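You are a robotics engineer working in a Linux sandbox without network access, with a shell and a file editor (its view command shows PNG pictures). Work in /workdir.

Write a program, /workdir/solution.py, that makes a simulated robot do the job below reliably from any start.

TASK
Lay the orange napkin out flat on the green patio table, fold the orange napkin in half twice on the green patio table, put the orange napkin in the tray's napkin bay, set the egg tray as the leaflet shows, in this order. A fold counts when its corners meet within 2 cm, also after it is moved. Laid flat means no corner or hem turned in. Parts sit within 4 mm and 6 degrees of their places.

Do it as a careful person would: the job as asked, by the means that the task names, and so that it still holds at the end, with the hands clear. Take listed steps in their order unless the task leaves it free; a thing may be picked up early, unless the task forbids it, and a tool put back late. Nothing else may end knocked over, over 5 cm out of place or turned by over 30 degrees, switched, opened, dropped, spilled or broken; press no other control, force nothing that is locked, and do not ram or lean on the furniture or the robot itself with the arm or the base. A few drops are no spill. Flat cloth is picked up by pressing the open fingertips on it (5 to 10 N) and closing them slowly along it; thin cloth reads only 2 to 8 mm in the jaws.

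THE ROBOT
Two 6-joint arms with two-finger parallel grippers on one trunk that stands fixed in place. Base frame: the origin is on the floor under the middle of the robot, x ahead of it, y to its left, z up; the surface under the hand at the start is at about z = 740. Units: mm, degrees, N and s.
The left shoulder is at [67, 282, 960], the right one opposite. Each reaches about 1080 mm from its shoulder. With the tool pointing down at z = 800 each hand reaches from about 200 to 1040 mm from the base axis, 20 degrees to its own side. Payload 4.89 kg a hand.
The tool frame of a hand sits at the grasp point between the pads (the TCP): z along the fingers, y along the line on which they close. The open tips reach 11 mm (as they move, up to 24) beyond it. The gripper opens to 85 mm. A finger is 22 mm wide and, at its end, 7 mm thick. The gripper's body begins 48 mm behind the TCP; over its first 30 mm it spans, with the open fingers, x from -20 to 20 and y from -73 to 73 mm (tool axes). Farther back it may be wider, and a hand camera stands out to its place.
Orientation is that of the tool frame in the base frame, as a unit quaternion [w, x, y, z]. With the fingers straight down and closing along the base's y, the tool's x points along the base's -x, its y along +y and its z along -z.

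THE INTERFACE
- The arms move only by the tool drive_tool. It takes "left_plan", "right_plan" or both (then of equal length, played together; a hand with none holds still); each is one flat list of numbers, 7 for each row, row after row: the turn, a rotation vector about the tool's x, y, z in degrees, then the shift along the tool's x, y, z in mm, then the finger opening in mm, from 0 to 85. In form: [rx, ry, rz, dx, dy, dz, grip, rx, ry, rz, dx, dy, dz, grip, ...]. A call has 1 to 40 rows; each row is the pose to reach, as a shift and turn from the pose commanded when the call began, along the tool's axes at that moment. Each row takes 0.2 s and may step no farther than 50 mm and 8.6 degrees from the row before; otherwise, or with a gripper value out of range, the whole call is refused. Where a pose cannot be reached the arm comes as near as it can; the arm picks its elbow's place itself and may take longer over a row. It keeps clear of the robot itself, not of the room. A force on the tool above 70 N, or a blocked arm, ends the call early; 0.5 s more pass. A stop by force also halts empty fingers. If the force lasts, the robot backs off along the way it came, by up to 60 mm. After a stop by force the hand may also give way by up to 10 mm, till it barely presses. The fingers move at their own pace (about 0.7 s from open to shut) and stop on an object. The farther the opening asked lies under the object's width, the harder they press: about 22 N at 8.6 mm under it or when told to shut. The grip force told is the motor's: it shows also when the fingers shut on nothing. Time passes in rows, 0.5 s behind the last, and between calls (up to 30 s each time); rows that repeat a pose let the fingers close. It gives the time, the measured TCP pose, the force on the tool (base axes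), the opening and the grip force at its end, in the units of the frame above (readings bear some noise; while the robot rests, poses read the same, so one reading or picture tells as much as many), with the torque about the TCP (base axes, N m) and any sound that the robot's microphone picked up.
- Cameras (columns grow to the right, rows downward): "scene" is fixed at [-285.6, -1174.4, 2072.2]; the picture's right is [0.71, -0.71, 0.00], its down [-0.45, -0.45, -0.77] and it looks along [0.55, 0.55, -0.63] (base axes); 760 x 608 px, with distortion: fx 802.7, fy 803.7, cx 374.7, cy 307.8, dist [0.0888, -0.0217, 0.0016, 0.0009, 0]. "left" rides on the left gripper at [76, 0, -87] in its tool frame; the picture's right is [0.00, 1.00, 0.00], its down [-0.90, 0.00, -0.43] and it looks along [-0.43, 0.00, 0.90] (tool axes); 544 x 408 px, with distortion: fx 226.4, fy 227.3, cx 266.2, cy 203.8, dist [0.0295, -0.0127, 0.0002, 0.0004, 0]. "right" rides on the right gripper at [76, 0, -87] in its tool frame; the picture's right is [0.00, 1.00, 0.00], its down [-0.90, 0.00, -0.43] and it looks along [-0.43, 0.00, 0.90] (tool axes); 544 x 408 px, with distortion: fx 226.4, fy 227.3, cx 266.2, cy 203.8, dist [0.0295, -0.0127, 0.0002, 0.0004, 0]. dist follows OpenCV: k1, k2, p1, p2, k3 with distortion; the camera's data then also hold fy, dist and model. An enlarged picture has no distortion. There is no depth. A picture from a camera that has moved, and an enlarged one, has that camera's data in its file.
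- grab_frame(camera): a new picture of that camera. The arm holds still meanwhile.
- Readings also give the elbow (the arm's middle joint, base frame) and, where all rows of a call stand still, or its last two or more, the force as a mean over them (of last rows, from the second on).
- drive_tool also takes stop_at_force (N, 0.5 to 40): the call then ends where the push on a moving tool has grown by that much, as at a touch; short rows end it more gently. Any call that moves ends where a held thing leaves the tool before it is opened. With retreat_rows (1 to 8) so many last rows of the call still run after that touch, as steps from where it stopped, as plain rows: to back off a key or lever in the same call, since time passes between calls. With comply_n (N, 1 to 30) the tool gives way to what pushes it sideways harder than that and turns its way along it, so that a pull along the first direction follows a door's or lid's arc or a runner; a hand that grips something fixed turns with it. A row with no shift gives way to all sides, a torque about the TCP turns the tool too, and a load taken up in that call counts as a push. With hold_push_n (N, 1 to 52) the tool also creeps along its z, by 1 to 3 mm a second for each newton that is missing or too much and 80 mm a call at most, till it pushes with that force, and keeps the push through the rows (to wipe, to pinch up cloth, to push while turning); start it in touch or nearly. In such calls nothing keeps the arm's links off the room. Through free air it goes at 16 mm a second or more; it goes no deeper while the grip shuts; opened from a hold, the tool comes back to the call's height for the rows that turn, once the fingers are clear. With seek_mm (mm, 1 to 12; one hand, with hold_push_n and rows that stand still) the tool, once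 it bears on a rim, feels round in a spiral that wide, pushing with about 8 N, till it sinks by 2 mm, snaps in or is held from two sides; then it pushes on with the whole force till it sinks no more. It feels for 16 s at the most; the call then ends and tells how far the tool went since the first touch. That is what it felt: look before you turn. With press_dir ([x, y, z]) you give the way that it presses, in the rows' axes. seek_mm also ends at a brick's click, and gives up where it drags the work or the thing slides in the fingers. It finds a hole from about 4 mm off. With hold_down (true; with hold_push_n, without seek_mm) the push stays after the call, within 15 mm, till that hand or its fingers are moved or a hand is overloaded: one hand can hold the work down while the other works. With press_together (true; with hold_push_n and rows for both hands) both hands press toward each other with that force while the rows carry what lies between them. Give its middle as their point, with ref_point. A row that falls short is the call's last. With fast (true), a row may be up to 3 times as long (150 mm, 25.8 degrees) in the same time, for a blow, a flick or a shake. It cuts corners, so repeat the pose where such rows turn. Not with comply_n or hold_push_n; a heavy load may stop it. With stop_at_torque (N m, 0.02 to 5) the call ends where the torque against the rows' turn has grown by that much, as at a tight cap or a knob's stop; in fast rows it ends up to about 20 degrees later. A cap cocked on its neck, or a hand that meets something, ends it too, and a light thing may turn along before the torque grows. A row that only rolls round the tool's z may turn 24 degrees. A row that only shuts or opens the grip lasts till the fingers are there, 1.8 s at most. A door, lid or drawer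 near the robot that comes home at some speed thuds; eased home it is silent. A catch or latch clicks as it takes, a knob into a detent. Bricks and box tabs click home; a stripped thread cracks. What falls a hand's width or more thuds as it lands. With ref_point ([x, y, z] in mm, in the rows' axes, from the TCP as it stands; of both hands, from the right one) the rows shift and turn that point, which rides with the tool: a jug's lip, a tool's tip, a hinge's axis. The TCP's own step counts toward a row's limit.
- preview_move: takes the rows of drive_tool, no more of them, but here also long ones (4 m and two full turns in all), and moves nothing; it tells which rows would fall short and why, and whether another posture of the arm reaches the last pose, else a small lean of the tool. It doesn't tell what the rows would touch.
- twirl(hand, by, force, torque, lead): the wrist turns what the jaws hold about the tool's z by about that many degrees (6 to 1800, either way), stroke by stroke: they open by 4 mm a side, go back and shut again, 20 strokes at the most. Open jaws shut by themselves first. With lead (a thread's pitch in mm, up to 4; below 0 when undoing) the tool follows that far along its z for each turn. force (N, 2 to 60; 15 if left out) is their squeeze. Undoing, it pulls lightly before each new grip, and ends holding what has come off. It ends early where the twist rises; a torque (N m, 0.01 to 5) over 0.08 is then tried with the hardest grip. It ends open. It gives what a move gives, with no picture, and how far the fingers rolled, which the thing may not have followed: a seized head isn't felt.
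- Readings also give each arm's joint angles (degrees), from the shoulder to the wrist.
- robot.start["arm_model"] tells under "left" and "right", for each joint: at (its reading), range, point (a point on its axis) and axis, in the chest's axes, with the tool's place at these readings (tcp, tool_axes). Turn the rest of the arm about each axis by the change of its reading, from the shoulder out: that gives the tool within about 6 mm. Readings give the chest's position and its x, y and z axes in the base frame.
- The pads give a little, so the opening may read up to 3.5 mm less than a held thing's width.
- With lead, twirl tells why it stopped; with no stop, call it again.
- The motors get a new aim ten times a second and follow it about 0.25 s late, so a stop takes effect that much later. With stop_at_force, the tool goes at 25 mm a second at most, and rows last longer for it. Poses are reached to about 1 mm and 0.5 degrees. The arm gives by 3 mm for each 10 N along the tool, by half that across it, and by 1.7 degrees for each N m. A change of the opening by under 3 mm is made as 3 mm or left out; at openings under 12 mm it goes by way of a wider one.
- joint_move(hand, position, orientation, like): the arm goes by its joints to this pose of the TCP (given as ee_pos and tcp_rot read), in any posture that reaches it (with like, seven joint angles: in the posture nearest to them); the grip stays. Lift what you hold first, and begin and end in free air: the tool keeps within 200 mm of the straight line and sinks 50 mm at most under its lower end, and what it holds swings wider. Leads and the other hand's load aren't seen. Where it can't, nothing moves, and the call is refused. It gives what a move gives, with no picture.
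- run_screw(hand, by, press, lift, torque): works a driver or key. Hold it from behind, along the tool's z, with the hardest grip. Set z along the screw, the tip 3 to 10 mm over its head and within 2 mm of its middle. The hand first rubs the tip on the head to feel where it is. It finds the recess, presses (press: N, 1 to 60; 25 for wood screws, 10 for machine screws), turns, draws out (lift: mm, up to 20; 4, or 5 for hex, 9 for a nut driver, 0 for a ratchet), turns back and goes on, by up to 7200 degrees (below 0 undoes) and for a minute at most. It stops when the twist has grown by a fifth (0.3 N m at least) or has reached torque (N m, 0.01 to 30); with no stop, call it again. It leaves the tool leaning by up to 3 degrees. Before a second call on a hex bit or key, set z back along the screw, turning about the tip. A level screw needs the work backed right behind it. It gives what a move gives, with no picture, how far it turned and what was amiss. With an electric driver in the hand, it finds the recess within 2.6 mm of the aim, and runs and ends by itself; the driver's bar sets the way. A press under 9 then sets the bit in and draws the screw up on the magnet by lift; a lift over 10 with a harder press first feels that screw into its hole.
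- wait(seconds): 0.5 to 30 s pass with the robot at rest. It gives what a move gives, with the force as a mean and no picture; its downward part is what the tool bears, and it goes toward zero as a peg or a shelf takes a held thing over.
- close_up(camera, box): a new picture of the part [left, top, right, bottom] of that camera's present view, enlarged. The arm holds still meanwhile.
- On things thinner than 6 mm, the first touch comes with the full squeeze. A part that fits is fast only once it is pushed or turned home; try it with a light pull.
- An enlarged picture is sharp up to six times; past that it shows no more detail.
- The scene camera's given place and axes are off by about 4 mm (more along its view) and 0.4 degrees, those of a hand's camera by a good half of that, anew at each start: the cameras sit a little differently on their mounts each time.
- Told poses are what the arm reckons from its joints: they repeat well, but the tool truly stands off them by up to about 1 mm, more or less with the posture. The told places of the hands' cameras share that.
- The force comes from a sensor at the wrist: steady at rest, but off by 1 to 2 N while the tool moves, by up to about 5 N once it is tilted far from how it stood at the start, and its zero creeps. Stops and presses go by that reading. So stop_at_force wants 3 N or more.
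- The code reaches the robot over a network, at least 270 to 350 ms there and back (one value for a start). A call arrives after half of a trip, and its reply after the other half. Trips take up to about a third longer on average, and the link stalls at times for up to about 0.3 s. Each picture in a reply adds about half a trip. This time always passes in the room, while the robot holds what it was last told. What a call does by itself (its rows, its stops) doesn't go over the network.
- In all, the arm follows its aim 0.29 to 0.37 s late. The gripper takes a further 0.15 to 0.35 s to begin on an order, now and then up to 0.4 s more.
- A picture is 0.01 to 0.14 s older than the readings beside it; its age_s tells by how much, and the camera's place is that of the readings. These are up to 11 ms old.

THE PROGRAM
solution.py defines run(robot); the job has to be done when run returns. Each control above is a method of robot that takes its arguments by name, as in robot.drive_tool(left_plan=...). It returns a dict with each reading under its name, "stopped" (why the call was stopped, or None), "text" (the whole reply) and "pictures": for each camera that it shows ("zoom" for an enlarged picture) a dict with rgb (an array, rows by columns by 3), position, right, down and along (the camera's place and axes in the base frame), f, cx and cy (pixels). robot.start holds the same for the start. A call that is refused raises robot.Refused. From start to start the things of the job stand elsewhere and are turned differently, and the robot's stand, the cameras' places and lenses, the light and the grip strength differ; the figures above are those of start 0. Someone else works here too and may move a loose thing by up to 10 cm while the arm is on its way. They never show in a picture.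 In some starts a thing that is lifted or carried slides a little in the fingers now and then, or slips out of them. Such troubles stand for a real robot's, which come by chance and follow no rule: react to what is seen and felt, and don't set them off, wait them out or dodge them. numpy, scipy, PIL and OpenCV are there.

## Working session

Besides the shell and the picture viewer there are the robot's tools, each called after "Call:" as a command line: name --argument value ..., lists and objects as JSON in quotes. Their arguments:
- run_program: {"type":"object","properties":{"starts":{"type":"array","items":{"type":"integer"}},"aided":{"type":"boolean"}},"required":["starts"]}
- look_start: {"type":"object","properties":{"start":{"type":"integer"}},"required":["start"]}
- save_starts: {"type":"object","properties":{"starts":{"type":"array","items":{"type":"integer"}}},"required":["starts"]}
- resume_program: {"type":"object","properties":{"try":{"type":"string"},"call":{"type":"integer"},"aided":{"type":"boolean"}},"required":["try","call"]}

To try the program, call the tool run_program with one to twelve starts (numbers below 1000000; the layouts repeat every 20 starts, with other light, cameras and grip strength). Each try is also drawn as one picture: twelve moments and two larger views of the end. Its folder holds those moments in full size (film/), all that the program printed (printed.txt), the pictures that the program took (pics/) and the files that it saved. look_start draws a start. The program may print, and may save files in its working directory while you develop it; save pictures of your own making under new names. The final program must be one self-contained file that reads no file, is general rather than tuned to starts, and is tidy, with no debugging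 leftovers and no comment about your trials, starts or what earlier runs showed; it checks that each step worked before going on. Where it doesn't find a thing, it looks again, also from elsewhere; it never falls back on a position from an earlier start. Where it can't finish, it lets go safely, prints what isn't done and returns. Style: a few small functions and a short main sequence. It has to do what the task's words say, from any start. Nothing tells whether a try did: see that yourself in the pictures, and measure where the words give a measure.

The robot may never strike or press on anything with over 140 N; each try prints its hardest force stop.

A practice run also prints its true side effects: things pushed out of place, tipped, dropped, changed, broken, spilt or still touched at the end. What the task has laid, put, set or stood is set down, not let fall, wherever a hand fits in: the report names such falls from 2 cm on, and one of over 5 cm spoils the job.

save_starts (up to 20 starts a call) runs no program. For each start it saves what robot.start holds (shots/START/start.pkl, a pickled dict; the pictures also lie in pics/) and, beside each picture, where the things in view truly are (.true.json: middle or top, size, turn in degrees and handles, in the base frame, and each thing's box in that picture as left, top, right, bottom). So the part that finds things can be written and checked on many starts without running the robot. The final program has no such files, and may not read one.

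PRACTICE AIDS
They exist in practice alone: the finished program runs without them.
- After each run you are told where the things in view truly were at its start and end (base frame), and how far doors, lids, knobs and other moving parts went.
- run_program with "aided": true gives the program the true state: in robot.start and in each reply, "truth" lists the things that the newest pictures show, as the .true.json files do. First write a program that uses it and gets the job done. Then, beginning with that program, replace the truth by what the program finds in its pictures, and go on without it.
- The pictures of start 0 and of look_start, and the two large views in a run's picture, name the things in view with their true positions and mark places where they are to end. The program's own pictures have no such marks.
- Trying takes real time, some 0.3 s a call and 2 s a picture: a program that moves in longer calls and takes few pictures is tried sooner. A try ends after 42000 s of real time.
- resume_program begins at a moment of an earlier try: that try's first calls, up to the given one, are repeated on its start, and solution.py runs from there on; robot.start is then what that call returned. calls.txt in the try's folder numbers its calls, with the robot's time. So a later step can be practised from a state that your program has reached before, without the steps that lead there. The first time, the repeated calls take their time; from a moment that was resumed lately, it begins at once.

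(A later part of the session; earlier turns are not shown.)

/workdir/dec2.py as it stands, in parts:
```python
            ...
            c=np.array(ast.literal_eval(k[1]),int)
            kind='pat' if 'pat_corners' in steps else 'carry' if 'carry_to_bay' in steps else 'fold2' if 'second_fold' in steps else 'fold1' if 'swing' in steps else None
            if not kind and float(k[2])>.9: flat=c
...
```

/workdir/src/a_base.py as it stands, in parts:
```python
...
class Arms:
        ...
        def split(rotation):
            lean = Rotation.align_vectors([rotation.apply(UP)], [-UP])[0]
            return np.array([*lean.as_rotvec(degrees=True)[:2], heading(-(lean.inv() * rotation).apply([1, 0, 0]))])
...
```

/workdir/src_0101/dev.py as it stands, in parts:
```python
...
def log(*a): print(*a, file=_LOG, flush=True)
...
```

Call:
run_program --starts '[0,2,10,12,13,16,18,19,3,5,6,9]' --aided true

```text
start 0: the program ran to its end; ended at 1182 s after 471 calls; force stops 0; side effects: none; picture: runs/030_start0/film.png
truly, at the start (base frame, mm): orange napkin middle [758.0, 88.0, 759.0], its own corners [[736.0, 119.0, 741.0], [662.0, 52.0, 741.0], [827.0, 41.0, 743.0], [822.0, 161.0, 741.0]], 24% lying open; green patio table top [830.0, 20.0, 740.0], turned -90.0 degrees; tray's napkin bay top [749.0, 358.0, 746.0], turned -90.0 degrees; egg cup middle [898.0, -261.0, 762.0], turned 42.0 degrees; boiled egg middle [829.0, -152.0, 768.0], turned 159.0 degrees; egg cup middle [566.0, -128.0, 762.0], turned 35.0 degrees; boiled egg middle [707.0, -256.0, 768.0], turned -109.0 degrees; salt pot middle [631.0, -278.0, 767.0], turned 36.0 degrees; pepper pot middle [705.0, -164.0, 767.0], turned -84.0 degrees; honey pot middle [526.0,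 -371.0, 762.0], turned -28.0 degrees; honey pot lid middle [703.0, -458.0, 756.0], turned -135.0 degrees; egg tray middle [688.0, 358.0, 753.0], turned -90.0 degrees
truly, at the end (base frame, mm): orange napkin middle [757.0, 362.0, 750.0], its own corners [[699.0, 271.0, 747.0], [693.0, 286.0, 759.0], [685.0, 287.0, 752.0], [688.0, 287.0, 752.0]], 26% lying open; green patio table top [830.0, 20.0, 740.0], turned -90.0 degrees; tray's napkin bay top [749.0, 358.0, 746.0], turned -90.0 degrees; egg cup middle [616.0, 427.0, 768.0], turned 26.0 degrees; boiled egg middle [616.0, 288.0, 808.0], turned 50.0 degrees; egg cup middle [616.0, 288.0, 768.0], turned 36.0 degrees; boiled egg middle [616.0, 427.0, 808.0], turned -80.0 degrees; salt pot middle [555.0, 398.0, 773.0], turned 10.0 degrees; pepper pot middle [555.0, 318.0, 773.0], turned -22.0 degrees; honey pot middle [610.0, 359.0, 768.0], turned 66.0 degrees; honey pot lid middle [610.0, 359.0, 799.0], turned -45.0 degrees; egg tray middle [688.0, 358.0, 753.0], turned -90.0 degrees; divider board middle [635.0, -713.0, 776.0], turned -90.0 degrees; cane plate middle [548.0, -760.0, 757.0], turned -90.0 degrees
clear ok; napkin ok; tray ok;

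start 2: the program ran to its end; ended at 819 s after 314 calls; force stops 0; side effects: none; picture: runs/030_start2/film.png
truly, at the start (base frame, mm): orange napkin middle [588.0, 135.0, 758.0], its own corners [[568.0, 170.0, 741.0], [500.0, 118.0, 741.0], [657.0, 55.0, 741.0], [707.0, 146.0, 752.0]], 24% lying open; green patio table top [680.0, 120.0, 740.0], turned -90.0 degrees; tray's napkin bay top [599.0, 458.0, 746.0], turned -90.0 degrees; egg cup middle [692.0, -62.0, 762.0], turned 0.0 degrees; boiled egg middle [460.0, -30.0, 768.0], turned -3.0 degrees; egg cup middle [523.0, -249.0, 762.0], turned -174.0 degrees; boiled egg middle [536.0, -40.0, 768.0], turned -69.0 degrees; salt pot middle [367.0, -216.0, 767.0], turned -104.0 degrees; pepper pot middle [507.0, -184.0, 767.0], turned -33.0 degrees; honey pot middle [609.0, -350.0, 762.0], turned -89.0 degrees; honey pot lid middle [378.0, 26.0, 756.0], turned -165.0 degrees; leaflet middle [886.0, -191.0, 873.0], turned -94.0 degrees; egg tray middle [538.0, 458.0, 753.0], turned -90.0 degrees
truly, at the end (base frame, mm): orange napkin middle [451.0, 115.0, 752.0], its own corners [[612.0, 133.0, 746.0], [444.0, 189.0, 741.0], [299.0, 137.0, 704.0], [507.0, 77.0, 741.0]], 29% lying open; green patio table top [680.0, 120.0, 740.0], turned -90.0 degrees; tray's napkin bay top [599.0, 458.0, 746.0], turned -90.0 degrees; egg cup middle [466.0, 390.0, 768.0], turned -45.0 degrees; boiled egg middle [466.0, 390.0, 808.0], turned 13.0 degrees; egg cup middle [465.0, 527.0, 768.0], turned 110.0 degrees; boiled egg middle [465.0, 527.0, 808.0], turned -84.0 degrees; salt pot middle [403.0, 498.0, 773.0], turned -104.0 degrees; pepper pot middle [403.0, 418.0, 773.0], turned -33.0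 degrees; honey pot middle [460.0, 458.0, 768.0], turned 2.0 degrees; honey pot lid middle [460.0, 458.0, 799.0], turned -75.0 degrees; egg tray middle [538.0, 458.0, 753.0], turned -90.0 degrees; divider board middle [485.0, -613.0, 776.0], turned -90.0 degrees; grooved shelf board middle [535.0, -660.0, 776.0], turned -90.0 degrees; cane plate middle [398.0, -660.0, 757.0], turned -90.0 degrees; divider board middle [485.0, -707.0, 776.0], turned -90.0 degrees
clear ok; napkin the napkin is not to be seen; tray ok;

start 10: the program ran to its end; ended at 1465 s after 520 calls; force stops 0; side effects: none; picture: runs/030_start10/film.png
truly, at the start (base frame, mm): orange napkin middle [737.0, 188.0, 760.0], its own corners [[707.0, 221.0, 741.0], [647.0, 138.0, 746.0], [801.0, 136.0, 741.0], [855.0, 250.0, 741.0]], 27% lying open; green patio table top [830.0, 120.0, 740.0], turned -90.0 degrees; tray's napkin bay top [749.0, 458.0, 746.0], turned -90.0 degrees; egg cup middle [663.0, -272.0, 762.0], turned 178.0 degrees; boiled egg middle [717.0, -127.0, 768.0], turned -30.0 degrees; egg cup middle [828.0, -41.0, 762.0], turned -64.0 degrees; boiled egg middle [569.0, -36.0, 768.0], turned -64.0 degrees; salt pot middle [700.0, -61.0, 767.0], turned 33.0 degrees; pepper pot middle [586.0, -136.0, 767.0], turned 97.0 degrees; honey pot middle [918.0, -87.0, 762.0], turned -10.0 degrees; honey pot lid middle [602.0, -399.0, 756.0], turned -1.0 degrees; egg tray middle [688.0, 458.0, 753.0], turned -90.0 degrees
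truly, at the end (base frame, mm): orange napkin middle [665.0, 115.0, 742.0], its own corners [[830.0, -28.0, 744.0], [814.0, 278.0, 745.0], [501.0, 262.0, 741.0], [527.0, -38.0, 747.0]], 97% lying open; green patio table top [830.0, 120.0, 740.0], turned -90.0 degrees; tray's napkin bay top [749.0, 458.0, 746.0], turned -90.0 degrees; egg cup middle [617.0, 527.0, 768.0], turned 174.0 degrees; boiled egg middle [616.0, 527.0, 808.0], turned 0.0 degrees; egg cup middle [616.0, 389.0, 768.0], turned -136.0 degrees; boiled egg middle [616.0, 389.0, 808.0], turned -64.0 degrees; salt pot middle [553.0, 499.0, 773.0], turned 37.0 degrees; pepper pot middle [554.0, 418.0, 773.0], turned 111.0 degrees; honey pot middle [611.0, 458.0, 768.0], turned 87.0 degrees; honey pot lid middle [611.0, 459.0, 799.0], turned 88.0 degrees; egg tray middle [688.0, 458.0, 753.0], turned -90.0 degrees; divider board middle [635.0, -613.0, 776.0], turned -90.0 degrees; cane plate middle [548.0, -660.0, 757.0], turned -90.0 degrees; divider board middle [635.0, -707.0, 776.0], turned -90.0 degrees; grooved shelf board middle [685.0, -660.0, 776.0], turned -90.0 degrees
clear ok; napkin dev time limit; tray ok;

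start 12: the program ran to its end; ended at 1229 s after 482 calls; force stops 0; side effects: none; picture: runs/030_start12/film.png
truly, at the start (base frame, mm): orange napkin middle [708.0, 123.0, 759.0], its own corners [[668.0, 151.0, 741.0], [614.0, 88.0, 747.0], [787.0, 81.0, 743.0], [813.0, 217.0, 741.0]], 28% lying open; green patio table top [830.0, 70.0, 740.0], turned -90.0 degrees; tray's napkin bay top [749.0, 408.0, 746.0], turned -90.0 degrees; egg cup middle [883.0, -248.0, 762.0], turned -86.0 degrees; boiled egg middle [693.0, -462.0, 768.0], turned -44.0 degrees; egg cup middle [876.0, -95.0, 762.0], turned 163.0 degrees; boiled egg middle [759.0, -76.0, 768.0], turned -84.0 degrees; salt pot middle [610.0, -71.0, 767.0], turned 27.0 degrees; pepper pot middle [657.0, -296.0, 767.0], turned -106.0 degrees; honey pot middle [582.0, -277.0, 762.0], turned -54.0 degrees; honey pot lid middle [835.0, -365.0, 756.0], turned -165.0 degrees; egg tray middle [688.0, 408.0, 753.0], turned -90.0 degrees
truly, at the end (base frame, mm): orange napkin middle [750.0, 416.0, 750.0], its own corners [[692.0, 345.0, 748.0], [667.0, 357.0, 747.0], [692.0, 352.0, 749.0], [711.0, 337.0, 747.0]], 24% lying open; green patio table top [830.0, 70.0, 740.0], turned -90.0 degrees; tray's napkin bay top [749.0, 408.0, 746.0], turned -90.0 degrees; egg cup middle [616.0, 478.0, 768.0], turned -86.0 degrees; boiled egg middle [615.0, 340.0, 808.0], turned -14.0 degrees; egg cup middle [615.0, 339.0, 768.0], turned 163.0 degrees; boiled egg middle [616.0, 478.0, 808.0], turned -69.0 degrees; salt pot middle [555.0, 448.0, 773.0], turned 44.0 degrees; pepper pot middle [554.0, 368.0, 773.0], turned -105.0 degrees; honey pot middle [610.0, 408.0, 768.0], turned 20.0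 degrees; honey pot lid middle [610.0, 407.0, 799.0], turned -30.0 degrees; egg tray middle [688.0, 408.0, 753.0], turned -90.0 degrees; divider board middle [635.0, -663.0, 776.0], turned -90.0 degrees; cane plate middle [548.0, -710.0, 757.0], turned -90.0 degrees; grooved shelf board middle [685.0, -710.0, 776.0], turned -90.0 degrees; divider board middle [635.0, -757.0, 776.0], turned -90.0 degrees
clear ok; napkin ok; tray ok;

start 13: the program ran to its end; ended at 1127 s after 434 calls; force stops 0; side effects: none; picture: runs/030_start13/film.png
truly, at the start (base frame, mm): orange napkin middle [619.0, -37.0, 760.0], its own corners [[587.0, 0.0, 741.0], [530.0, -61.0, 741.0], [699.0, -73.0, 751.0], [718.0, 34.0, 751.0]], 23% lying open; green patio table top [730.0, -80.0, 740.0], turned -90.0 degrees; tray's napkin bay top [649.0, 258.0, 746.0], turned -90.0 degrees; egg cup middle [728.0, -580.0, 762.0], turned -74.0 degrees; boiled egg middle [793.0, -312.0, 768.0], turned -133.0 degrees; egg cup middle [782.0, -493.0, 762.0], turned 68.0 degrees; boiled egg middle [644.0, -397.0, 768.0], turned 132.0 degrees; salt pot middle [688.0, -221.0, 767.0], turned 74.0 degrees; pepper pot middle [509.0, -591.0, 767.0], turned 98.0 degrees; honey pot middle [551.0, -443.0, 762.0], turned -13.0 degrees; honey pot lid middle [643.0, -483.0, 756.0], turned 18.0 degrees; egg tray middle [588.0, 258.0, 753.0], turned -90.0 degrees; leaflet middle [945.0, -349.0, 873.0], turned -90.0 degrees
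truly, at the end (base frame, mm): orange napkin middle [657.0, 259.0, 750.0], its own corners [[597.0, 156.0, 749.0], [588.0, 199.0, 755.0], [588.0, 195.0, 751.0], [604.0, 161.0, 755.0]], 27% lying open; green patio table top [730.0, -80.0, 740.0], turned -90.0 degrees; tray's napkin bay top [649.0, 258.0, 746.0], turned -90.0 degrees; egg cup middle [516.0, 188.0, 768.0], turned -75.0 degrees; boiled egg middle [516.0, 188.0, 808.0], turned -133.0 degrees; egg cup middle [517.0, 327.0, 768.0], turned 68.0 degrees; boiled egg middle [517.0, 327.0, 808.0], turned -23.0 degrees; salt pot middle [454.0, 297.0, 773.0], turned 104.0 degrees; pepper pot middle [453.0, 217.0, 773.0], turned 98.0 degrees; honey pot middle [511.0, 256.0, 768.0], turned 77.0 degrees; honey pot lid middle [511.0, 255.0, 799.0], turned 93.0 degrees; egg tray middle [588.0, 258.0, 753.0], turned -90.0 degrees
clear ok; napkin ok; tray ok;

start 16: the program ran to its end; ended at 1462 s after 555 calls; force stops 3, the hardest at 85 N; side effects: none; picture: runs/030_start16/film.png
truly, at the start (base frame, mm): orange napkin middle [597.0, 110.0, 758.0], its own corners [[560.0, 148.0, 741.0], [507.0, 48.0, 741.0], [670.0, 57.0, 746.0], [714.0, 188.0, 741.0]], 31% lying open; green patio table top [730.0, 70.0, 740.0], turned -90.0 degrees; tray's napkin bay top [649.0, 408.0, 746.0], turned -90.0 degrees; egg cup middle [634.0, -77.0, 762.0], turned -1.0 degrees; boiled egg middle [643.0, -198.0, 768.0], turned -36.0 degrees; egg cup middle [617.0, -427.0, 762.0], turned -66.0 degrees; boiled egg middle [760.0, -286.0, 768.0], turned 59.0 degrees; salt pot middle [769.0, -25.0, 767.0], turned -33.0 degrees; pepper pot middle [567.0, -213.0, 767.0], turned -30.0 degrees; honey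 pot middle [720.0, -388.0, 762.0], turned -10.0 degrees; honey pot lid middle [574.0, -296.0, 756.0], turned 158.0 degrees; egg tray middle [588.0, 408.0, 753.0], turned -90.0 degrees; leaflet middle [940.0, -196.0, 873.0], turned -85.0 degrees
truly, at the end (base frame, mm): orange napkin middle [577.0, 93.0, 742.0], its own corners [[426.0, -53.0, 754.0], [440.0, 214.0, 751.0], [729.0, 200.0, 752.0], [719.0, -53.0, 757.0]], 88% lying open; green patio table top [730.0, 70.0, 740.0], turned -90.0 degrees; tray's napkin bay top [649.0, 408.0, 746.0], turned -90.0 degrees; egg cup middle [516.0, 477.0, 768.0], turned -2.0 degrees; boiled egg middle [516.0, 477.0, 808.0], turned -35.0 degrees; egg cup middle [515.0, 338.0, 768.0], turned -67.0 degrees; boiled egg middle [515.0, 338.0, 808.0], turned 19.0 degrees; salt pot middle [453.0, 447.0, 773.0], turned -33.0 degrees; pepper pot middle [454.0, 367.0, 773.0], turned -30.0 degrees; honey pot middle [510.0, 408.0, 768.0], turned 81.0 degrees; honey pot lid middle [511.0, 408.0, 799.0], turned -68.0 degrees; egg tray middle [588.0, 408.0, 753.0], turned -90.0 degrees; divider board middle [535.0, -663.0, 776.0], turned -90.0 degrees; cane plate middle [448.0, -710.0, 757.0], turned -90.0 degrees; grooved shelf board middle [585.0, -710.0, 776.0], turned -90.0 degrees; divider board middle [535.0, -757.0, 776.0], turned -90.0 degrees
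clear ok; napkin dev time limit; tray ok;

start 18: the program ran to its end; ended at 1134 s after 445 calls; force stops 1, the hardest at 90 N; side effects: none; picture: runs/030_start18/film.png
truly, at the start (base frame, mm): orange napkin middle [631.0, 76.0, 759.0], its own corners [[610.0, 116.0, 741.0], [546.0, 49.0, 741.0], [708.0, 30.0, 743.0], [696.0, 176.0, 741.0]], 27% lying open; green patio table top [680.0, 70.0, 740.0], turned -90.0 degrees; tray's napkin bay top [599.0, 408.0, 746.0], turned -90.0 degrees; egg cup middle [511.0, -463.0, 762.0], turned -79.0 degrees; boiled egg middle [597.0, -164.0, 768.0], turned 131.0 degrees; egg cup middle [521.0, -70.0, 762.0], turned 59.0 degrees; boiled egg middle [440.0, -297.0, 768.0], turned -179.0 degrees; salt pot middle [429.0, -227.0, 767.0], turned -73.0 degrees; pepper pot middle [410.0, -83.0, 767.0], turned -147.0 degrees; honey pot middle [651.0, -404.0, 762.0], turned 31.0 degrees; honey pot lid middle [531.0, -272.0, 756.0], turned 28.0 degrees; egg tray middle [538.0, 408.0, 753.0], turned -90.0 degrees; leaflet middle [872.0, -226.0, 873.0], turned -87.0 degrees
truly, at the end (base frame, mm): orange napkin middle [595.0, 407.0, 749.0], its own corners [[515.0, 340.0, 750.0], [517.0, 343.0, 748.0], [525.0, 334.0, 757.0], [529.0, 338.0, 747.0]], 26% lying open; green patio table top [680.0, 70.0, 740.0], turned -90.0 degrees; tray's napkin bay top [599.0, 408.0, 746.0], turned -90.0 degrees; egg cup middle [467.0, 338.0, 768.0], turned -34.0 degrees; boiled egg middle [467.0, 338.0, 808.0], turned 146.0 degrees; egg cup middle [466.0, 477.0, 768.0], turned 59.0 degrees; boiled egg middle [466.0, 477.0, 808.0], turned 121.0 degrees; salt pot middle [404.0, 447.0, 773.0], turned -74.0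 degrees; pepper pot middle [403.0, 367.0, 773.0], turned -135.0 degrees; honey pot middle [460.0, 409.0, 768.0], turned 121.0 degrees; honey pot lid middle [459.0, 409.0, 799.0], turned 118.0 degrees; egg tray middle [538.0, 408.0, 753.0], turned -90.0 degrees; divider board middle [485.0, -663.0, 776.0], turned -90.0 degrees; grooved shelf board middle [535.0, -710.0, 776.0], turned -90.0 degrees; cane plate middle [398.0, -710.0, 757.0], turned -90.0 degrees; plain shelf board middle [585.0, -710.0, 776.0], turned -90.0 degrees
clear ok; napkin ok; tray ok;

start 19: the program ran to its end; ended at 970 s after 377 calls; force stops 0; side effects: none; picture: runs/030_start19/film.png
truly, at the start (base frame, mm): orange napkin middle [598.0, 4.0, 758.0], its own corners [[576.0, 34.0, 741.0], [526.0, -36.0, 741.0], [689.0, -49.0, 741.0], [653.0, 80.0, 749.0]], 20% lying open; green patio table top [730.0, -30.0, 740.0], turned -90.0 degrees; tray's napkin bay top [649.0, 308.0, 746.0], turned -90.0 degrees; egg cup middle [470.0, -184.0, 762.0], turned -168.0 degrees; boiled egg middle [697.0, -178.0, 768.0], turned 21.0 degrees; egg cup middle [601.0, -314.0, 762.0], turned 21.0 degrees; boiled egg middle [754.0, -525.0, 768.0], turned 169.0 degrees; salt pot middle [524.0, -315.0, 767.0], turned 41.0 degrees; pepper pot middle [605.0, -225.0, 767.0], turned 113.0 degrees; honey pot middle [784.0, -333.0, 762.0], turned -180.0 degrees; honey pot lid middle [450.0, -368.0, 756.0], turned 95.0 degrees; egg tray middle [588.0, 308.0, 753.0], turned -90.0 degrees; leaflet middle [941.0, -217.0, 873.0], turned -96.0 degrees
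truly, at the end (base frame, mm): orange napkin middle [637.0, 312.0, 750.0], its own corners [[552.0, 252.0, 751.0], [554.0, 251.0, 747.0], [557.0, 242.0, 755.0], [556.0, 242.0, 752.0]], 26% lying open; green patio table top [730.0, -30.0, 740.0], turned -90.0 degrees; tray's napkin bay top [649.0, 308.0, 746.0], turned -90.0 degrees; egg cup middle [516.0, 239.0, 768.0], turned -165.0 degrees; boiled egg middle [515.0, 377.0, 808.0], turned 80.0 degrees; egg cup middle [515.0, 377.0, 768.0], turned 6.0 degrees; boiled egg middle [516.0, 239.0, 808.0], turned 169.0 degrees; salt pot middle [454.0, 348.0, 773.0], turned 56.0 degrees; pepper pot middle [455.0, 268.0, 773.0], turned 15.0 degrees; honey pot middle [510.0, 307.0, 768.0], turned -90.0 degrees; honey pot lid middle [509.0, 307.0, 799.0], turned -171.0 degrees; egg tray middle [588.0, 308.0, 753.0], turned -90.0 degrees; divider board middle [535.0, -763.0, 776.0], turned -90.0 degrees
clear ok; napkin ok; tray ok;

start 3: the program ran to its end; ended at 935 s after 369 calls; force stops 0; side effects: none; picture: runs/030_start3/film.png
truly, at the start (base frame, mm): orange napkin middle [667.0, 27.0, 759.0], its own corners [[622.0, 51.0, 741.0], [599.0, -39.0, 741.0], [761.0, 25.0, 741.0], [708.0, 131.0, 741.0]], 25% lying open; green patio table top [780.0, 20.0, 740.0], turned -90.0 degrees; tray's napkin bay top [699.0, 358.0, 746.0], turned -90.0 degrees; egg cup middle [776.0, -159.0, 762.0], turned -156.0 degrees; boiled egg middle [587.0, -211.0, 768.0], turned -97.0 degrees; egg cup middle [736.0, -422.0, 762.0], turned -5.0 degrees; boiled egg middle [479.0, -39.0, 768.0], turned 51.0 degrees; salt pot middle [631.0, -318.0, 767.0], turned -140.0 degrees; pepper pot middle [666.0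, -482.0, 767.0], turned 159.0 degrees; honey pot middle [549.0, -402.0, 762.0], turned -49.0 degrees; honey pot lid middle [701.0, -176.0, 756.0], turned 167.0 degrees; egg tray middle [638.0, 358.0, 753.0], turned -90.0 degrees; divider board middle [585.0, -713.0, 776.0], turned -90.0 degrees; leaflet middle [964.0, -219.0, 873.0], turned -92.0 degrees
truly, at the end (base frame, mm): orange napkin middle [701.0, 351.0, 749.0], its own corners [[635.0, 277.0, 759.0], [638.0, 269.0, 758.0], [629.0, 274.0, 748.0], [630.0, 271.0, 747.0]], 26% lying open; green patio table top [780.0, 20.0, 740.0], turned -90.0 degrees; tray's napkin bay top [699.0, 358.0, 746.0], turned -90.0 degrees; egg cup middle [565.0, 288.0, 768.0], turned 130.0 degrees; boiled egg middle [566.0, 426.0, 808.0], turned -98.0 degrees; egg cup middle [565.0, 427.0, 768.0], turned 72.0 degrees; boiled egg middle [565.0, 288.0, 808.0], turned 51.0 degrees; salt pot middle [504.0, 397.0, 773.0], turned -139.0 degrees; pepper pot middle [504.0, 318.0, 773.0], turned 160.0 degrees; honey pot middle [560.0, 357.0, 768.0], turned 40.0 degrees; honey pot lid middle [560.0, 356.0, 799.0], turned -57.0 degrees; egg tray middle [638.0, 358.0, 753.0], turned -90.0 degrees; divider board middle [585.0, -713.0, 776.0], turned -90.0 degrees; cane plate middle [498.0, -760.0, 757.0], turned -90.0 degrees; grooved shelf board middle [635.0, -760.0, 776.0], turned -90.0 degrees
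clear ok; napkin ok; tray ok;

start 5: the program ran to its end; ended at 1395 s after 523 calls; force stops 0; side effects: none; picture: runs/030_start5/film.png
truly, at the start (base frame, mm): orange napkin middle [646.0, 4.0, 759.0], its own corners [[610.0, 32.0, 741.0], [562.0, -34.0, 741.0], [743.0, -58.0, 741.0], [708.0, 102.0, 741.0]], 26% lying open; green patio table top [780.0, 20.0, 740.0], turned -90.0 degrees; tray's napkin bay top [699.0, 358.0, 746.0], turned -90.0 degrees; egg cup middle [493.0, -505.0, 762.0], turned -146.0 degrees; boiled egg middle [604.0, -144.0, 768.0], turned -85.0 degrees; egg cup middle [577.0, -498.0, 762.0], turned 35.0 degrees; boiled egg middle [710.0, -453.0, 768.0], turned -175.0 degrees; salt pot middle [497.0, -66.0, 767.0], turned -170.0 degrees; pepper pot middle [824.0, -149.0, 767.0], turned -141.0 degrees; honey pot middle [628.0, -399.0, 762.0], turned 0.0 degrees; honey pot lid middle [620.0, -276.0, 756.0], turned -163.0 degrees; egg tray middle [638.0, 358.0, 753.0], turned -90.0 degrees; leaflet middle [978.0, -328.0, 873.0], turned -93.0 degrees
truly, at the end (base frame, mm): orange napkin middle [705.0, 362.0, 751.0], its own corners [[648.0, 276.0, 761.0], [640.0, 301.0, 777.0], [648.0, 286.0, 747.0], [638.0, 292.0, 750.0]], 25% lying open; green patio table top [780.0, 20.0, 740.0], turned -90.0 degrees; tray's napkin bay top [699.0, 358.0, 746.0], turned -90.0 degrees; egg cup middle [565.0, 288.0, 768.0], turned -116.0 degrees; boiled egg middle [566.0, 426.0, 808.0], turned -100.0 degrees; egg cup middle [566.0, 426.0, 768.0], turned 36.0 degrees; boiled egg middle [565.0, 288.0, 808.0], turned -174.0 degrees; salt pot middle [503.0, 397.0, 773.0], turned -156.0 degrees; pepper pot middle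 [505.0, 317.0, 773.0], turned -140.0 degrees; honey pot middle [560.0, 358.0, 768.0], turned 90.0 degrees; honey pot lid middle [560.0, 357.0, 799.0], turned -74.0 degrees; egg tray middle [638.0, 358.0, 753.0], turned -90.0 degrees; divider board middle [585.0, -713.0, 776.0], turned -90.0 degrees; cane plate middle [498.0, -760.0, 757.0], turned -90.0 degrees; grooved shelf board middle [635.0, -760.0, 776.0], turned -90.0 degrees
clear ok; napkin ok; tray ok;

start 6: the program ran to its end; ended at 959 s after 392 calls; force stops 0; side effects: none; picture: runs/030_start6/film.png
truly, at the start (base frame, mm): orange napkin middle [834.0, -14.0, 760.0], its own corners [[801.0, 9.0, 741.0], [784.0, -101.0, 741.0], [921.0, -27.0, 741.0], [938.0, 55.0, 741.0]], 25% lying open; green patio table top [880.0, -80.0, 740.0], turned -90.0 degrees; tray's napkin bay top [799.0, 258.0, 746.0], turned -90.0 degrees; egg cup middle [704.0, -330.0, 762.0], turned -99.0 degrees; boiled egg middle [809.0, -227.0, 768.0], turned -131.0 degrees; egg cup middle [605.0, -270.0, 762.0], turned 107.0 degrees; boiled egg middle [853.0, -513.0, 768.0], turned -166.0 degrees; salt pot middle [578.0, -551.0, 767.0], turned 155.0 degrees; pepper pot middle [923.0, -189.0, 767.0], turned 147.0 degrees; honey pot middle [767.0, -527.0, 762.0], turned 144.0 degrees; honey pot lid middle [701.0, -237.0, 756.0], turned 3.0 degrees; egg tray middle [738.0, 258.0, 753.0], turned -90.0 degrees; divider board middle [685.0, -813.0, 776.0], turned -90.0 degrees
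truly, at the end (base frame, mm): orange napkin middle [797.0, 263.0, 749.0], its own corners [[734.0, 185.0, 764.0], [730.0, 182.0, 757.0], [722.0, 190.0, 747.0], [727.0, 188.0, 747.0]], 26% lying open; green patio table top [880.0, -80.0, 740.0], turned -90.0 degrees; tray's napkin bay top [799.0, 258.0, 746.0], turned -90.0 degrees; egg cup middle [665.0, 327.0, 768.0], turned -84.0 degrees; boiled egg middle [666.0, 188.0, 808.0], turned 153.0 degrees; egg cup middle [666.0, 188.0, 768.0], turned 107.0 degrees; boiled egg middle [665.0, 327.0, 808.0], turned -121.0 degrees; salt pot middle [603.0, 298.0, 773.0], turned 155.0 degrees; pepper pot middle [604.0, 217.0, 773.0], turned 178.0 degrees; honey pot middle [659.0, 257.0, 768.0], turned -123.0 degrees; honey pot lid middle [659.0, 257.0, 799.0], turned 108.0 degrees; egg tray middle [738.0, 258.0, 753.0], turned -90.0 degrees
clear ok; napkin ok; tray ok;

start 9: the program ran to its end; ended at 1396 s after 530 calls; force stops 0; side effects: none; picture: runs/030_start9/film.png
truly, at the start (base frame, mm): orange napkin middle [802.0, 105.0, 759.0], its own corners [[771.0, 142.0, 741.0], [744.0, 42.0, 741.0], [854.0, 83.0, 745.0], [826.0, 196.0, 741.0]], 23% lying open; green patio table top [830.0, 70.0, 740.0], turned -90.0 degrees; tray's napkin bay top [749.0, 408.0, 746.0], turned -90.0 degrees; egg cup middle [595.0, -169.0, 762.0], turned -101.0 degrees; boiled egg middle [743.0, -139.0, 768.0], turned 28.0 degrees; egg cup middle [819.0, -340.0, 762.0], turned 116.0 degrees; boiled egg middle [562.0, -243.0, 768.0], turned 174.0 degrees; salt pot middle [582.0, -77.0, 767.0], turned -130.0 degrees; pepper pot middle [867.0, -211.0, 767.0], turned -84.0 degrees; honey pot middle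 [763.0, -425.0, 762.0], turned -169.0 degrees; honey pot lid middle [692.0, -275.0, 756.0], turned -159.0 degrees; egg tray middle [688.0, 408.0, 753.0], turned -90.0 degrees
truly, at the end (base frame, mm): orange napkin middle [577.0, -28.0, 744.0], its own corners [[517.0, -109.0, 741.0], [512.0, -100.0, 741.0], [509.0, -98.0, 741.0], [530.0, -132.0, 748.0]], 27% lying open; green patio table top [830.0, 70.0, 740.0], turned -90.0 degrees; tray's napkin bay top [749.0, 408.0, 746.0], turned -90.0 degrees; egg cup middle [616.0, 477.0, 768.0], turned 139.0 degrees; boiled egg middle [617.0, 339.0, 808.0], turned 44.0 degrees; egg cup middle [616.0, 339.0, 768.0], turned -168.0 degrees; boiled egg middle [616.0, 477.0, 808.0], turned 173.0 degrees; salt pot middle [555.0, 447.0, 773.0], turned -131.0 degrees; pepper pot middle [554.0, 368.0, 773.0], turned -84.0 degrees; honey pot middle [611.0, 407.0, 768.0], turned -79.0 degrees; honey pot lid middle [612.0, 406.0, 799.0], turned -70.0 degrees; egg tray middle [688.0, 408.0, 753.0], turned -90.0 degrees; divider board middle [635.0, -663.0, 776.0], turned -90.0 degrees; cane plate middle [548.0, -710.0, 757.0], turned -90.0 degrees; grooved shelf board middle [685.0, -710.0, 776.0], turned -90.0 degrees; divider board middle [635.0, -757.0, 776.0], turned -90.0 degrees
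clear ok; napkin the napkin is not folded and in its bay; tray ok;
```

```bash
cd /workdir
R="030_start0 030_start2 030_start10 030_start12 030_start13 030_start16 030_start18 030_start19 030_start3 030_start5 030_start6 030_start9"
sed -i "s/kind='pat' if 'pat_corners' in steps/kind='pat' if 'stroke' in steps and float(k[2])<.7/" dec2.py; ./dec2.py $R
```

```text
== 030_start0 
 170 F1 R(2,2,4) L(1,-2,1)  178 pat L2(2,1,0) L3(-9,309,-5) L4(-10,310,-6)  203 fold2 L2(3,1,0) L3(7,-7,6) L4(12,12,26)  211 pat L2(3,1,0) L3(11,-22,-3) L4(5,-7,9)  223 carry L2(3,0,0) L3(14,-16,-5) L4(8,-1,7)
== 030_start2
== 030_start10 
 135 F1 R(7,-1,1) L(1,-13,-1)  143 pat L2(-32,30,-1) L3(-13,307,-1) L4(-38,308,1)
== 030_start12 
 117 F1 R(47,6,3) L(57,-1,7)  125 pat L2(46,4,2) L3(65,308,10) L4(11,313,2) 
 235 F1 R(20,5,23) L(40,1,14)  243 pat L2(10,7,21) L3(-13,307,27) L4(-42,309,4)  268 fold2 L2(14,5,18) L3(41,-6,-1) L4(17,4,5)  276 pat L2(23,2,2) L3(44,-8,0) L4(28,-2,1)  288 carry L2(25,-5,2) L3(44,-20,0) L4(25,-12,1)
== 030_start13 
 147 F1 R(12,9,12) L(2,2,1)  155 pat L2(5,7,11) L3(7,312,5) L4(11,312,4)  187 fold2 L2(6,6,11) L3(-2,-11,9) L4(16,8,28)  195 pat L2(-1,4,7) L3(-5,-35,2) L4(5,-35,7)  207 carry L2(0,4,4) L3(9,-39,-2) L4(16,-34,4)Traceback (most recent call last):
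  File "/workdir/./dec2.py", line 14, in <module>
    if not kind and float(k[2])>.9: flat=c
                    ~~~~~^^^^^^
ValueError: could not convert string to float: 'stops'
```

```bash
cd /workdir; cat > dec2.py <<'E'
#!/usr/bin/env python
"""per napkin view: steps since the last view, sheet measures, corner offsets relative to the lowest layer"""
import sys,re,ast,numpy as np,itertools
s=lambda v:','.join(map(str,v))
for run in [a for a in sys.argv[1:] if a[0]!='-']:
    steps=[]; L=open(f'/workdir/runs/{run}/log.txt').read().split('\n'); print('==',run); flat=None; stage=0
    for i,l in enumerate(L):
        m=re.match(r'#(\d+) (\S+)',l)
        if l.startswith('UNF'): print('  ',l)
        if not m: continue
        if ' t=' in l and m[2] not in ('bring','release','see_napkin','pick','carry','lower','withdraw') and (not steps or steps[-1]!=m[2]): steps.append(m[2])
        if 'STOP' in l and 'touch' not in l: steps.append('STOP'+m[1]+('(left)' if 'left the tool' in l else '('+re.sub(r'.*?(\d+ N).*',r'\1',l.split('STOP')[1])[:30]+')'))
        k=re.search(r'close_up (\[\[.*\]\]) (\S+) (\S+)',l)
        if k and m[2] in('see_napkin','see_bay'):
            c=np.array(ast.literal_eval(k[1]),int); op=float(k[2])
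            sh=L[i+1].replace(', ',',').split('[[')[0].strip()[:75] if L[i+1].startswith('   ') else ''
            if op>.85: flat=c
            txt=''
            if flat is not None and op<.85 and not {'lay_tail','lay_across'}&set(steps):
                o=sorted(range(4),key=lambda j:flat[j,0]); n=sorted(o[:2],key=lambda j:flat[j,1]); f=sorted(o[2:],key=lambda j:flat[j,1])
                L1,L2,L3,L4=c[n[0]],c[f[0]],c[f[1]],c[n[1]]
                if op>.4: txt=f'R({s(L2-L1)}) L({s(L3-L4)})'
                else: txt=f'L2({s(L2-L1)}) L3({s(L3-L1)}) L4({s(L4-L1)}) max {max(np.linalg.norm((a-b)[:2]) for a in c for b in c):.0f}/{max(np.linalg.norm(a-b) for a in c for b in c):.0f}'
            elif op>=.85: txt='z'+s(c[:,2]-741)
            if txt or '-a' in sys.argv: print('  ',m[1],'+'.join(steps)[-50:],op,txt,'|',sh.replace('sheet ','').replace('area ','a').replace('gap ','g').replace('blunt ','b').replace('turn ','t'))
            steps=[]
E
R="030_start0 030_start12 030_start13 030_start18 030_start19 030_start3 030_start5 030_start6 030_start9"; ./dec2.py $R
```

```text
== 030_start0
   143 pinch+lay_across+slide_off 0.97 z18,0,9,20 | [314,319] a0.973 g16 b[4,2,10,7] t3
   151 stroke 0.97 z5,0,9,9 | [322,316] a0.98 g7 b[4,2,2,6] t4
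   170 pinch+swing+slip_off 0.51 R(2,2,4) L(1,-2,1) | [160,323] a0.501 g8 b[3,5,3,2] t2
   178 stroke 0.51 R(2,1,0) L(1,-1,1) | [160,323] a0.501 g8 b[2,5,3,2] t2
   203 second_fold+pinch+second_fold+pinch+swing+slip_off 0.26 L2(3,1,0) L3(7,-7,6) L4(12,12,26) max 20/31 | [162,172] a0.261 g15 b[14,2,12,7] t8
   211 stroke 0.27 L2(3,1,0) L3(11,-22,-3) L4(5,-7,9) max 25/25 | [162,172] a0.261 g18 b[11,2,12,6] t8
   223 pinch+carry_to_bay+slip_off 0.26 L2(3,0,0) L3(14,-16,-5) L4(8,-1,7) max 21/22 | [165,168] a0.249 g21 b[16,3,12,7] t5
== 030_start12
   90 pinch+lay_across+slide_off 0.99 z0,0,1,14 | [318,320] a0.994 g14 b[4,1,4,6] t-3
   98 stroke 1.0 z0,0,1,11 | [318,320] a0.998 g7 b[5,1,4,1] t-3
   117 pinch+swing+slip_off 0.48 R(47,6,3) L(57,-1,7) | [146,325] a0.461 g8 b[4,8,3,2] t0
   125 stroke 0.47 R(46,4,2) L(54,-5,8) | [155,324] a0.46 g14 b[5,4,2,3] t-4
   141 second_fold+pinch+second_fold+pinch 0.44 R(45,7,2) L(47,-4,27) | [155,314] a0.431 g25 b[4,7,2,9] t0
   143  0.44 R(45,7,2) L(47,-4,27) | [155,313] a0.432 g24 b[4,7,2,9] t0
   174 pinch+lay_across+slide_off 0.96 z0,13,1,0 | [316,313] a0.965 g11 b[4,5,4,5] t3
   182 stroke 0.97 z0,11,2,0 | [318,314] a0.967 g10 b[3,5,1,4] t3
   196 pinch+lay_across+slide_off 0.97 z8,3,11,11 | [307,318] a0.961 g4 b[1,0,1,3] t0
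   204 stroke 0.98 z8,3,11,14 | [316,314] a0.984 g6 b[1,1,0,4] t0
   216 pinch+swing+STOP211(left)+swing 0.96 z8,3,13,11 | [312,318] a0.966 g10 b[2,1,0,9] t1
   235 pinch+swing+slip_off 0.47 R(20,5,23) L(40,1,14) | [146,320] a0.457 g5 b[2,3,2,2] t4
   243 stroke 0.47 R(10,7,21) L(29,-2,23) | [146,322] a0.457 g5 b[3,3,2,2] t7
   268 second_fold+pinch+second_fold+pinch+swing+slip_off 0.24 L2(14,5,18) L3(41,-6,-1) L4(17,4,5) max 41/41 | [154,162] a0.233 g13 b[13,4,7,2] t10
   276 stroke 0.24 L2(23,2,2) L3(44,-8,0) L4(28,-2,1) max 45/45 | [151,165] a0.231 g16 b[16,3,6,2] t10
   288 pinch+carry_to_bay+slip_off 0.24 L2(25,-5,2) L3(44,-20,0) L4(25,-12,1) max 48/48 | [161,160] a0.224 g19 b[16,8,11,13] t-4
== 030_start13
   85 pinch+lay_across+slide_off 0.98 z0,11,9,-1 | [323,317] a0.986 g19 b[9,1,0,19] t1
   93 stroke 0.99 z0,11,4,0 | [321,317] a0.991 g19 b[9,1,1,19] t0
   101 stroke 0.99 z0,12,3,0 | [322,316] a0.991 g20 b[7,2,1,20] t1
   115 pinch+lay_across+slide_off 0.96 z12,1,3,9 | [315,319] a0.971 g20 b[1,19,11,2] t0
   123 stroke 0.98 z11,0,3,9 | [321,319] a0.986 g21 b[1,19,6,1] t0
   128 stroke 0.98 z11,0,3,13 | [321,318] a0.993 g10 b[1,8,6,1] t0
   147 pinch+swing+slip_off 0.5 R(12,9,12) L(2,2,1) | [159,321] a0.502 g6 b[2,4,2,3] t-2
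   155 stroke 0.51 R(5,7,11) L(-4,0,1) | [160,320] a0.503 g4 b[2,3,2,1] t-1
   187 cond_fold+pinch+STOP173(left)+pinch+swing+slip_off 0.27 L2(6,6,11) L3(-2,-11,9) L4(16,8,28) max 26/33 | [164,171] a0.264 g20 b[6,2,18,3] t4
   195 stroke 0.28 L2(-1,4,7) L3(-5,-35,2) L4(5,-35,7) max 39/40 | [165,177] a0.278 g14 b[3,2,13,3] t3
   207 pinch+carry_to_bay+slip_off 0.27 L2(0,4,4) L3(9,-39,-2) L4(16,-34,4) max 44/44 | [163,176] a0.263 g16 b[10,1,10,12] t8
== 030_start18
   118 pinch+lay_across+slide_off 0.96 z4,1,4,0 | [317,315] a0.972 g10 b[4,1,2,10] t0
   126 stroke 0.97 z1,1,4,0 | [319,314] a0.976 g11 b[4,1,3,11] t0
   131 stroke 0.97 z1,1,4,0 | [320,313] a0.975 g12 b[4,2,3,12] t0
   150 pinch+swing+slip_off 0.49 R(4,-2,12) L(16,-20,4) | [159,321] a0.494 g9 b[3,8,3,4] t1
   158 stroke 0.5 R(-2,-3,5) L(5,-10,14) | [161,322] a0.495 g11 b[1,9,4,4] t1
   178 second_fold+pinch+second_fold+pinch 0.48 R(-1,-3,6) L(-2,-15,8) | [158,316] a0.477 g17 b[2,10,3,4] t3
   204 OP183(90 N)+pinch+second_fold+pinch+swing+slip_off 0.25 L2(0,-2,8) L3(18,6,8) L4(19,5,24) max 20/31 | [162,164] a0.246 g17 b[8,3,13,2] t4
   212 stroke 0.26 L2(-2,-3,2) L3(9,1,2) L4(4,-15,10) max 17/19 | [162,164] a0.255 g14 b[4,3,12,3] t5
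   224 pinch+carry_to_bay+slip_off 0.26 L2(-2,-3,2) L3(12,-5,-1) L4(8,-9,9) max 14/15 | [155,158] a0.233 g11 b[10,3,4,8] t-3
== 030_start19
   76 pinch+lay_across+slide_off 0.92 z5,11,2,0 | [313,316] a0.927 g43 b[4,4,4,34] t-9
   90 pinch+lay_across+slide_off 0.95 z11,0,9,12 | [314,319] a0.961 g11 b[7,1,1,1] t0
   98 stroke 0.97 z4,0,8,11 | [319,319] a0.991 g11 b[7,1,1,1] t0
   117 pinch+swing+slip_off 0.51 R(6,-1,15) L(2,-6,0) | [159,320] a0.498 g7 b[3,1,2,2] t-1
   125 stroke 0.51 R(-4,2,7) L(1,-5,1) | [160,323] a0.499 g6 b[3,1,4,3] t-5
   150 second_fold+pinch+second_fold+pinch+swing+slip_off 0.25 L2(-4,1,5) L3(2,-5,9) L4(0,23,19) max 28/30 | [165,162] a0.252 g13 b[10,2,12,3] t-3
   158 stroke 0.26 L2(-3,0,3) L3(1,-8,3) L4(-2,-14,7) max 14/16 | [164,161] a0.254 g11 b[2,2,10,3] t-3
   170 pinch+carry_to_bay+slip_off 0.26 L2(-2,1,4) L3(2,-9,5) L4(3,-9,8) max 11/12 | [158,159] a0.239 g12 b[5,3,10,7] t-7
== 030_start3
   94 pinch+lay_across+slide_off 0.97 z0,0,13,1 | [318,318] a0.978 g24 b[3,3,2,19] t-4
   102 stroke 0.98 z0,0,9,1 | [319,317] a0.99 g9 b[3,2,1,6] t-3
   121 pinch+swing+slip_off 0.5 R(3,2,1) L(16,-3,15) | [158,322] a0.498 g8 b[3,6,2,4] t-2
   129 stroke 0.5 R(-1,3,1) L(5,2,11) | [159,324] a0.504 g4 b[2,3,3,3] t-2
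   155 second_fold+pinch+second_fold+pinch+swing+slip_off 0.25 L2(-1,3,0) L3(9,6,17) L4(95,115,4) max 149/149 | [162,162] a0.252 g9 b[7,3,6,3] t0
   163 stroke 0.25 L2(-1,4,0) L3(4,-2,12) L4(95,116,4) max 150/150 | [162,162] a0.254 g9 b[5,2,6,2] t0
   175 pinch+carry_to_bay+slip_off 0.26 L2(-1,3,1) L3(8,-2,11) L4(5,6,12) max 10/14 | [163,158] a0.235 g10 b[6,6,3,8] t5
== 030_start5
   76 pinch+lay_across+slide_off 0.9 z0,12,0,0 | [315,316] a0.924 g53 b[2,4,3,36] t-10
   90 pinch+lay_across+slide_off 0.94 z11,1,0,12 | [309,322] a0.943 g52 b[3,49,2,1] t1
   121 pinch+lay_across+slide_off 0.91 z0,10,0,8 | [315,316] a0.927 g47 b[4,2,27,13] t11
   135 pinch+lay_across+slide_off 0.93 z12,11,21,10 | [310,321] a0.95 g41 b[34,12,0,1] t1
   166 pinch+lay_across+slide_off 0.94 z8,6,17,8 | [318,320] a0.966 g24 b[16,1,5,8] t3
   174 stroke 0.95 z8,1,18,8 | [322,320] a0.976 g20 b[17,1,5,6] t3
   179 stroke 0.96 z8,1,21,7 | [320,321] a0.99 g17 b[16,1,4,5] t3
   193 pinch+lay_across+slide_off 0.96 z1,4,0,7 | [320,319] a0.971 g27 b[7,4,21,4] t5
   201 stroke 0.96 z0,4,0,2 | [321,315] a0.976 g20 b[9,4,10,3] t5
   209 stroke 0.98 z0,4,0,0 | [321,320] a0.994 g21 b[7,4,7,2] t6
   228 pinch+swing+slip_off 0.49 R(4,-14,1) L(14,3,9) | [160,324] a0.496 g22 b[18,4,3,3] t7
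   236 stroke 0.5 R(-10,-17,2) L(3,2,6) | [160,326] a0.502 g18 b[15,3,4,2] t-1
   252 second_fold+pinch+second_fold+pinch 0.48 R(-8,-17,2) L(10,1,13) | [162,324] a0.488 g19 b[14,11,4,5] t1
   272 second_fold+pinch+second_fold+pinch+swing 0.48 R(-8,-17,2) L(-1,3,11) | [162,321] a0.487 g19 b[14,2,4,8] t4
   297 second_fold+pinch+second_fold+pinch+swing+slip_off 0.25 L2(-8,-20,3) L3(-5,-12,28) L4(-1,12,32) max 33/44 | [164,162] a0.251 g15 b[12,4,5,3] t4
   305 stroke 0.26 L2(-4,-22,3) L3(4,-41,4) L4(-7,-29,16) max 41/41 | [166,165] a0.259 g13 b[12,2,7,3] t12
   317 pinch+carry_to_bay+slip_off 0.25 L2(-10,6,3) L3(0,-10,14) L4(-8,15,30) max 26/34 | [165,161] a0.241 g19 b[18,2,7,12] t4
== 030_start6
   94 pinch+lay_across+slide_off 0.97 z0,7,13,0 | [321,320] a0.995 g17 b[3,1,6,16] t-3
   102 stroke 0.98 z0,4,12,0 | [322,319] a1.0 g8 b[3,2,0,7] t-3
   121 pinch+swing+slip_off 0.49 R(4,4,4) L(-1,-15,8) | [160,326] a0.5 g8 b[2,2,3,3] t-1
   129 stroke 0.5 R(-6,6,0) L(-7,-9,4) | [163,325] a0.503 g9 b[4,6,3,2] t-2
   154 second_fold+pinch+second_fold+pinch+swing+slip_off 0.26 L2(-8,5,0) L3(-3,-7,10) L4(4,8,20) max 17/24 | [163,167] a0.26 g13 b[5,3,8,3] t-1
   162 stroke 0.26 L2(-8,6,0) L3(-4,-9,6) L4(3,-7,15) max 17/23 | [165,165] a0.26 g14 b[5,3,8,2] t0
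   174 pinch+carry_to_bay+slip_off 0.26 L2(-5,2,0) L3(3,-6,10) L4(7,-3,17) max 13/21 | [162,161] a0.244 g10 b[9,7,7,7] t3
== 030_start9
   103 pinch+lay_across+slide_off 0.96 z8,0,15,0 | [322,319] a0.988 g14 b[6,2,5,12] t-1
   111 stroke 0.97 z8,0,9,0 | [324,319] a0.996 g15 b[5,1,1,12] t0
   116 stroke 0.97 z8,0,9,0 | [325,319] a0.996 g15 b[5,1,1,13] t-1
   130 pinch+lay_across+slide_off 0.97 z3,13,0,8 | [321,322] a1.002 g16 b[2,10,11,2] t0
   138 stroke 0.98 z2,10,0,8 | [322,321] a1.006 g13 b[1,11,4,3] t0
   143 stroke 0.98 z2,10,0,7 | [322,321] a1.007 g12 b[1,9,4,2] t0
   162 pinch+swing+slip_off 0.5 R(9,12,2) L(-10,-2,-3) | [162,325] a0.505 g7 b[3,5,2,3] t1
   170 stroke 0.51 R(0,2,0) L(-12,-5,-2) | [162,326] a0.511 g7 b[4,7,2,4] t1
   195 second_fold+pinch+second_fold+pinch+swing+slip_off 0.25 L2(0,0,1) L3(4,1,24) L4(24,6,26) max 25/36 | [162,164] a0.255 g13 b[5,3,11,4] t4
   203 stroke 0.28 L2(-1,-2,1) L3(-13,-28,0) L4(1,-24,7) max 31/31 | [170,177] a0.279 g25 b[3,2,25,4] t0
   205  0.28 L2(-1,-2,1) L3(-13,-28,0) L4(1,-24,7) max 31/31 | [170,178] a0.279 g25 b[4,2,25,4] t0
   236 pinch+lay_across+slide_off 0.96 z0,0,11,0 | [320,320] a0.992 g13 b[6,4,3,12] t0
   244 stroke 0.98 z0,0,11,0 | [323,320] a1.003 g13 b[6,4,1,13] t0
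   249 stroke 0.98 z0,0,11,0 | [323,320] a1.006 g13 b[6,4,0,12] t0
   263 pinch+lay_across+slide_off 1.0 z12,13,0,8 | [320,321] a1.006 g13 b[2,11,13,5] t0
   271 stroke 1.0 z12,9,0,8 | [322,321] a1.018 g12 b[1,11,4,2] t0
   276 stroke 1.0 z12,9,0,8 | [322,321] a1.018 g10 b[2,9,4,1] t0
   295 pinch+swing+slip_off 0.5 R(5,4,1) L(-16,-7,-7) | [162,326] a0.509 g9 b[6,8,3,4] t4
   303 stroke 0.51 R(2,-2,0) L(-15,-8,-8) | [163,327] a0.51 g9 b[5,9,2,3] t4
   328 second_fold+pinch+second_fold+pinch+swing+slip_off 0.26 L2(2,-2,0) L3(4,2,13) L4(18,9,20) max 20/28 | [162,172] a0.26 g23 b[18,3,18,4] t7
   336 stroke 0.27 L2(3,-2,0) L3(8,-11,0) L4(21,-34,7) max 40/41 | [164,178] a0.27 g23 b[11,2,16,5] t11
   UNFINISHED the napkin is not folded and in its bay
```

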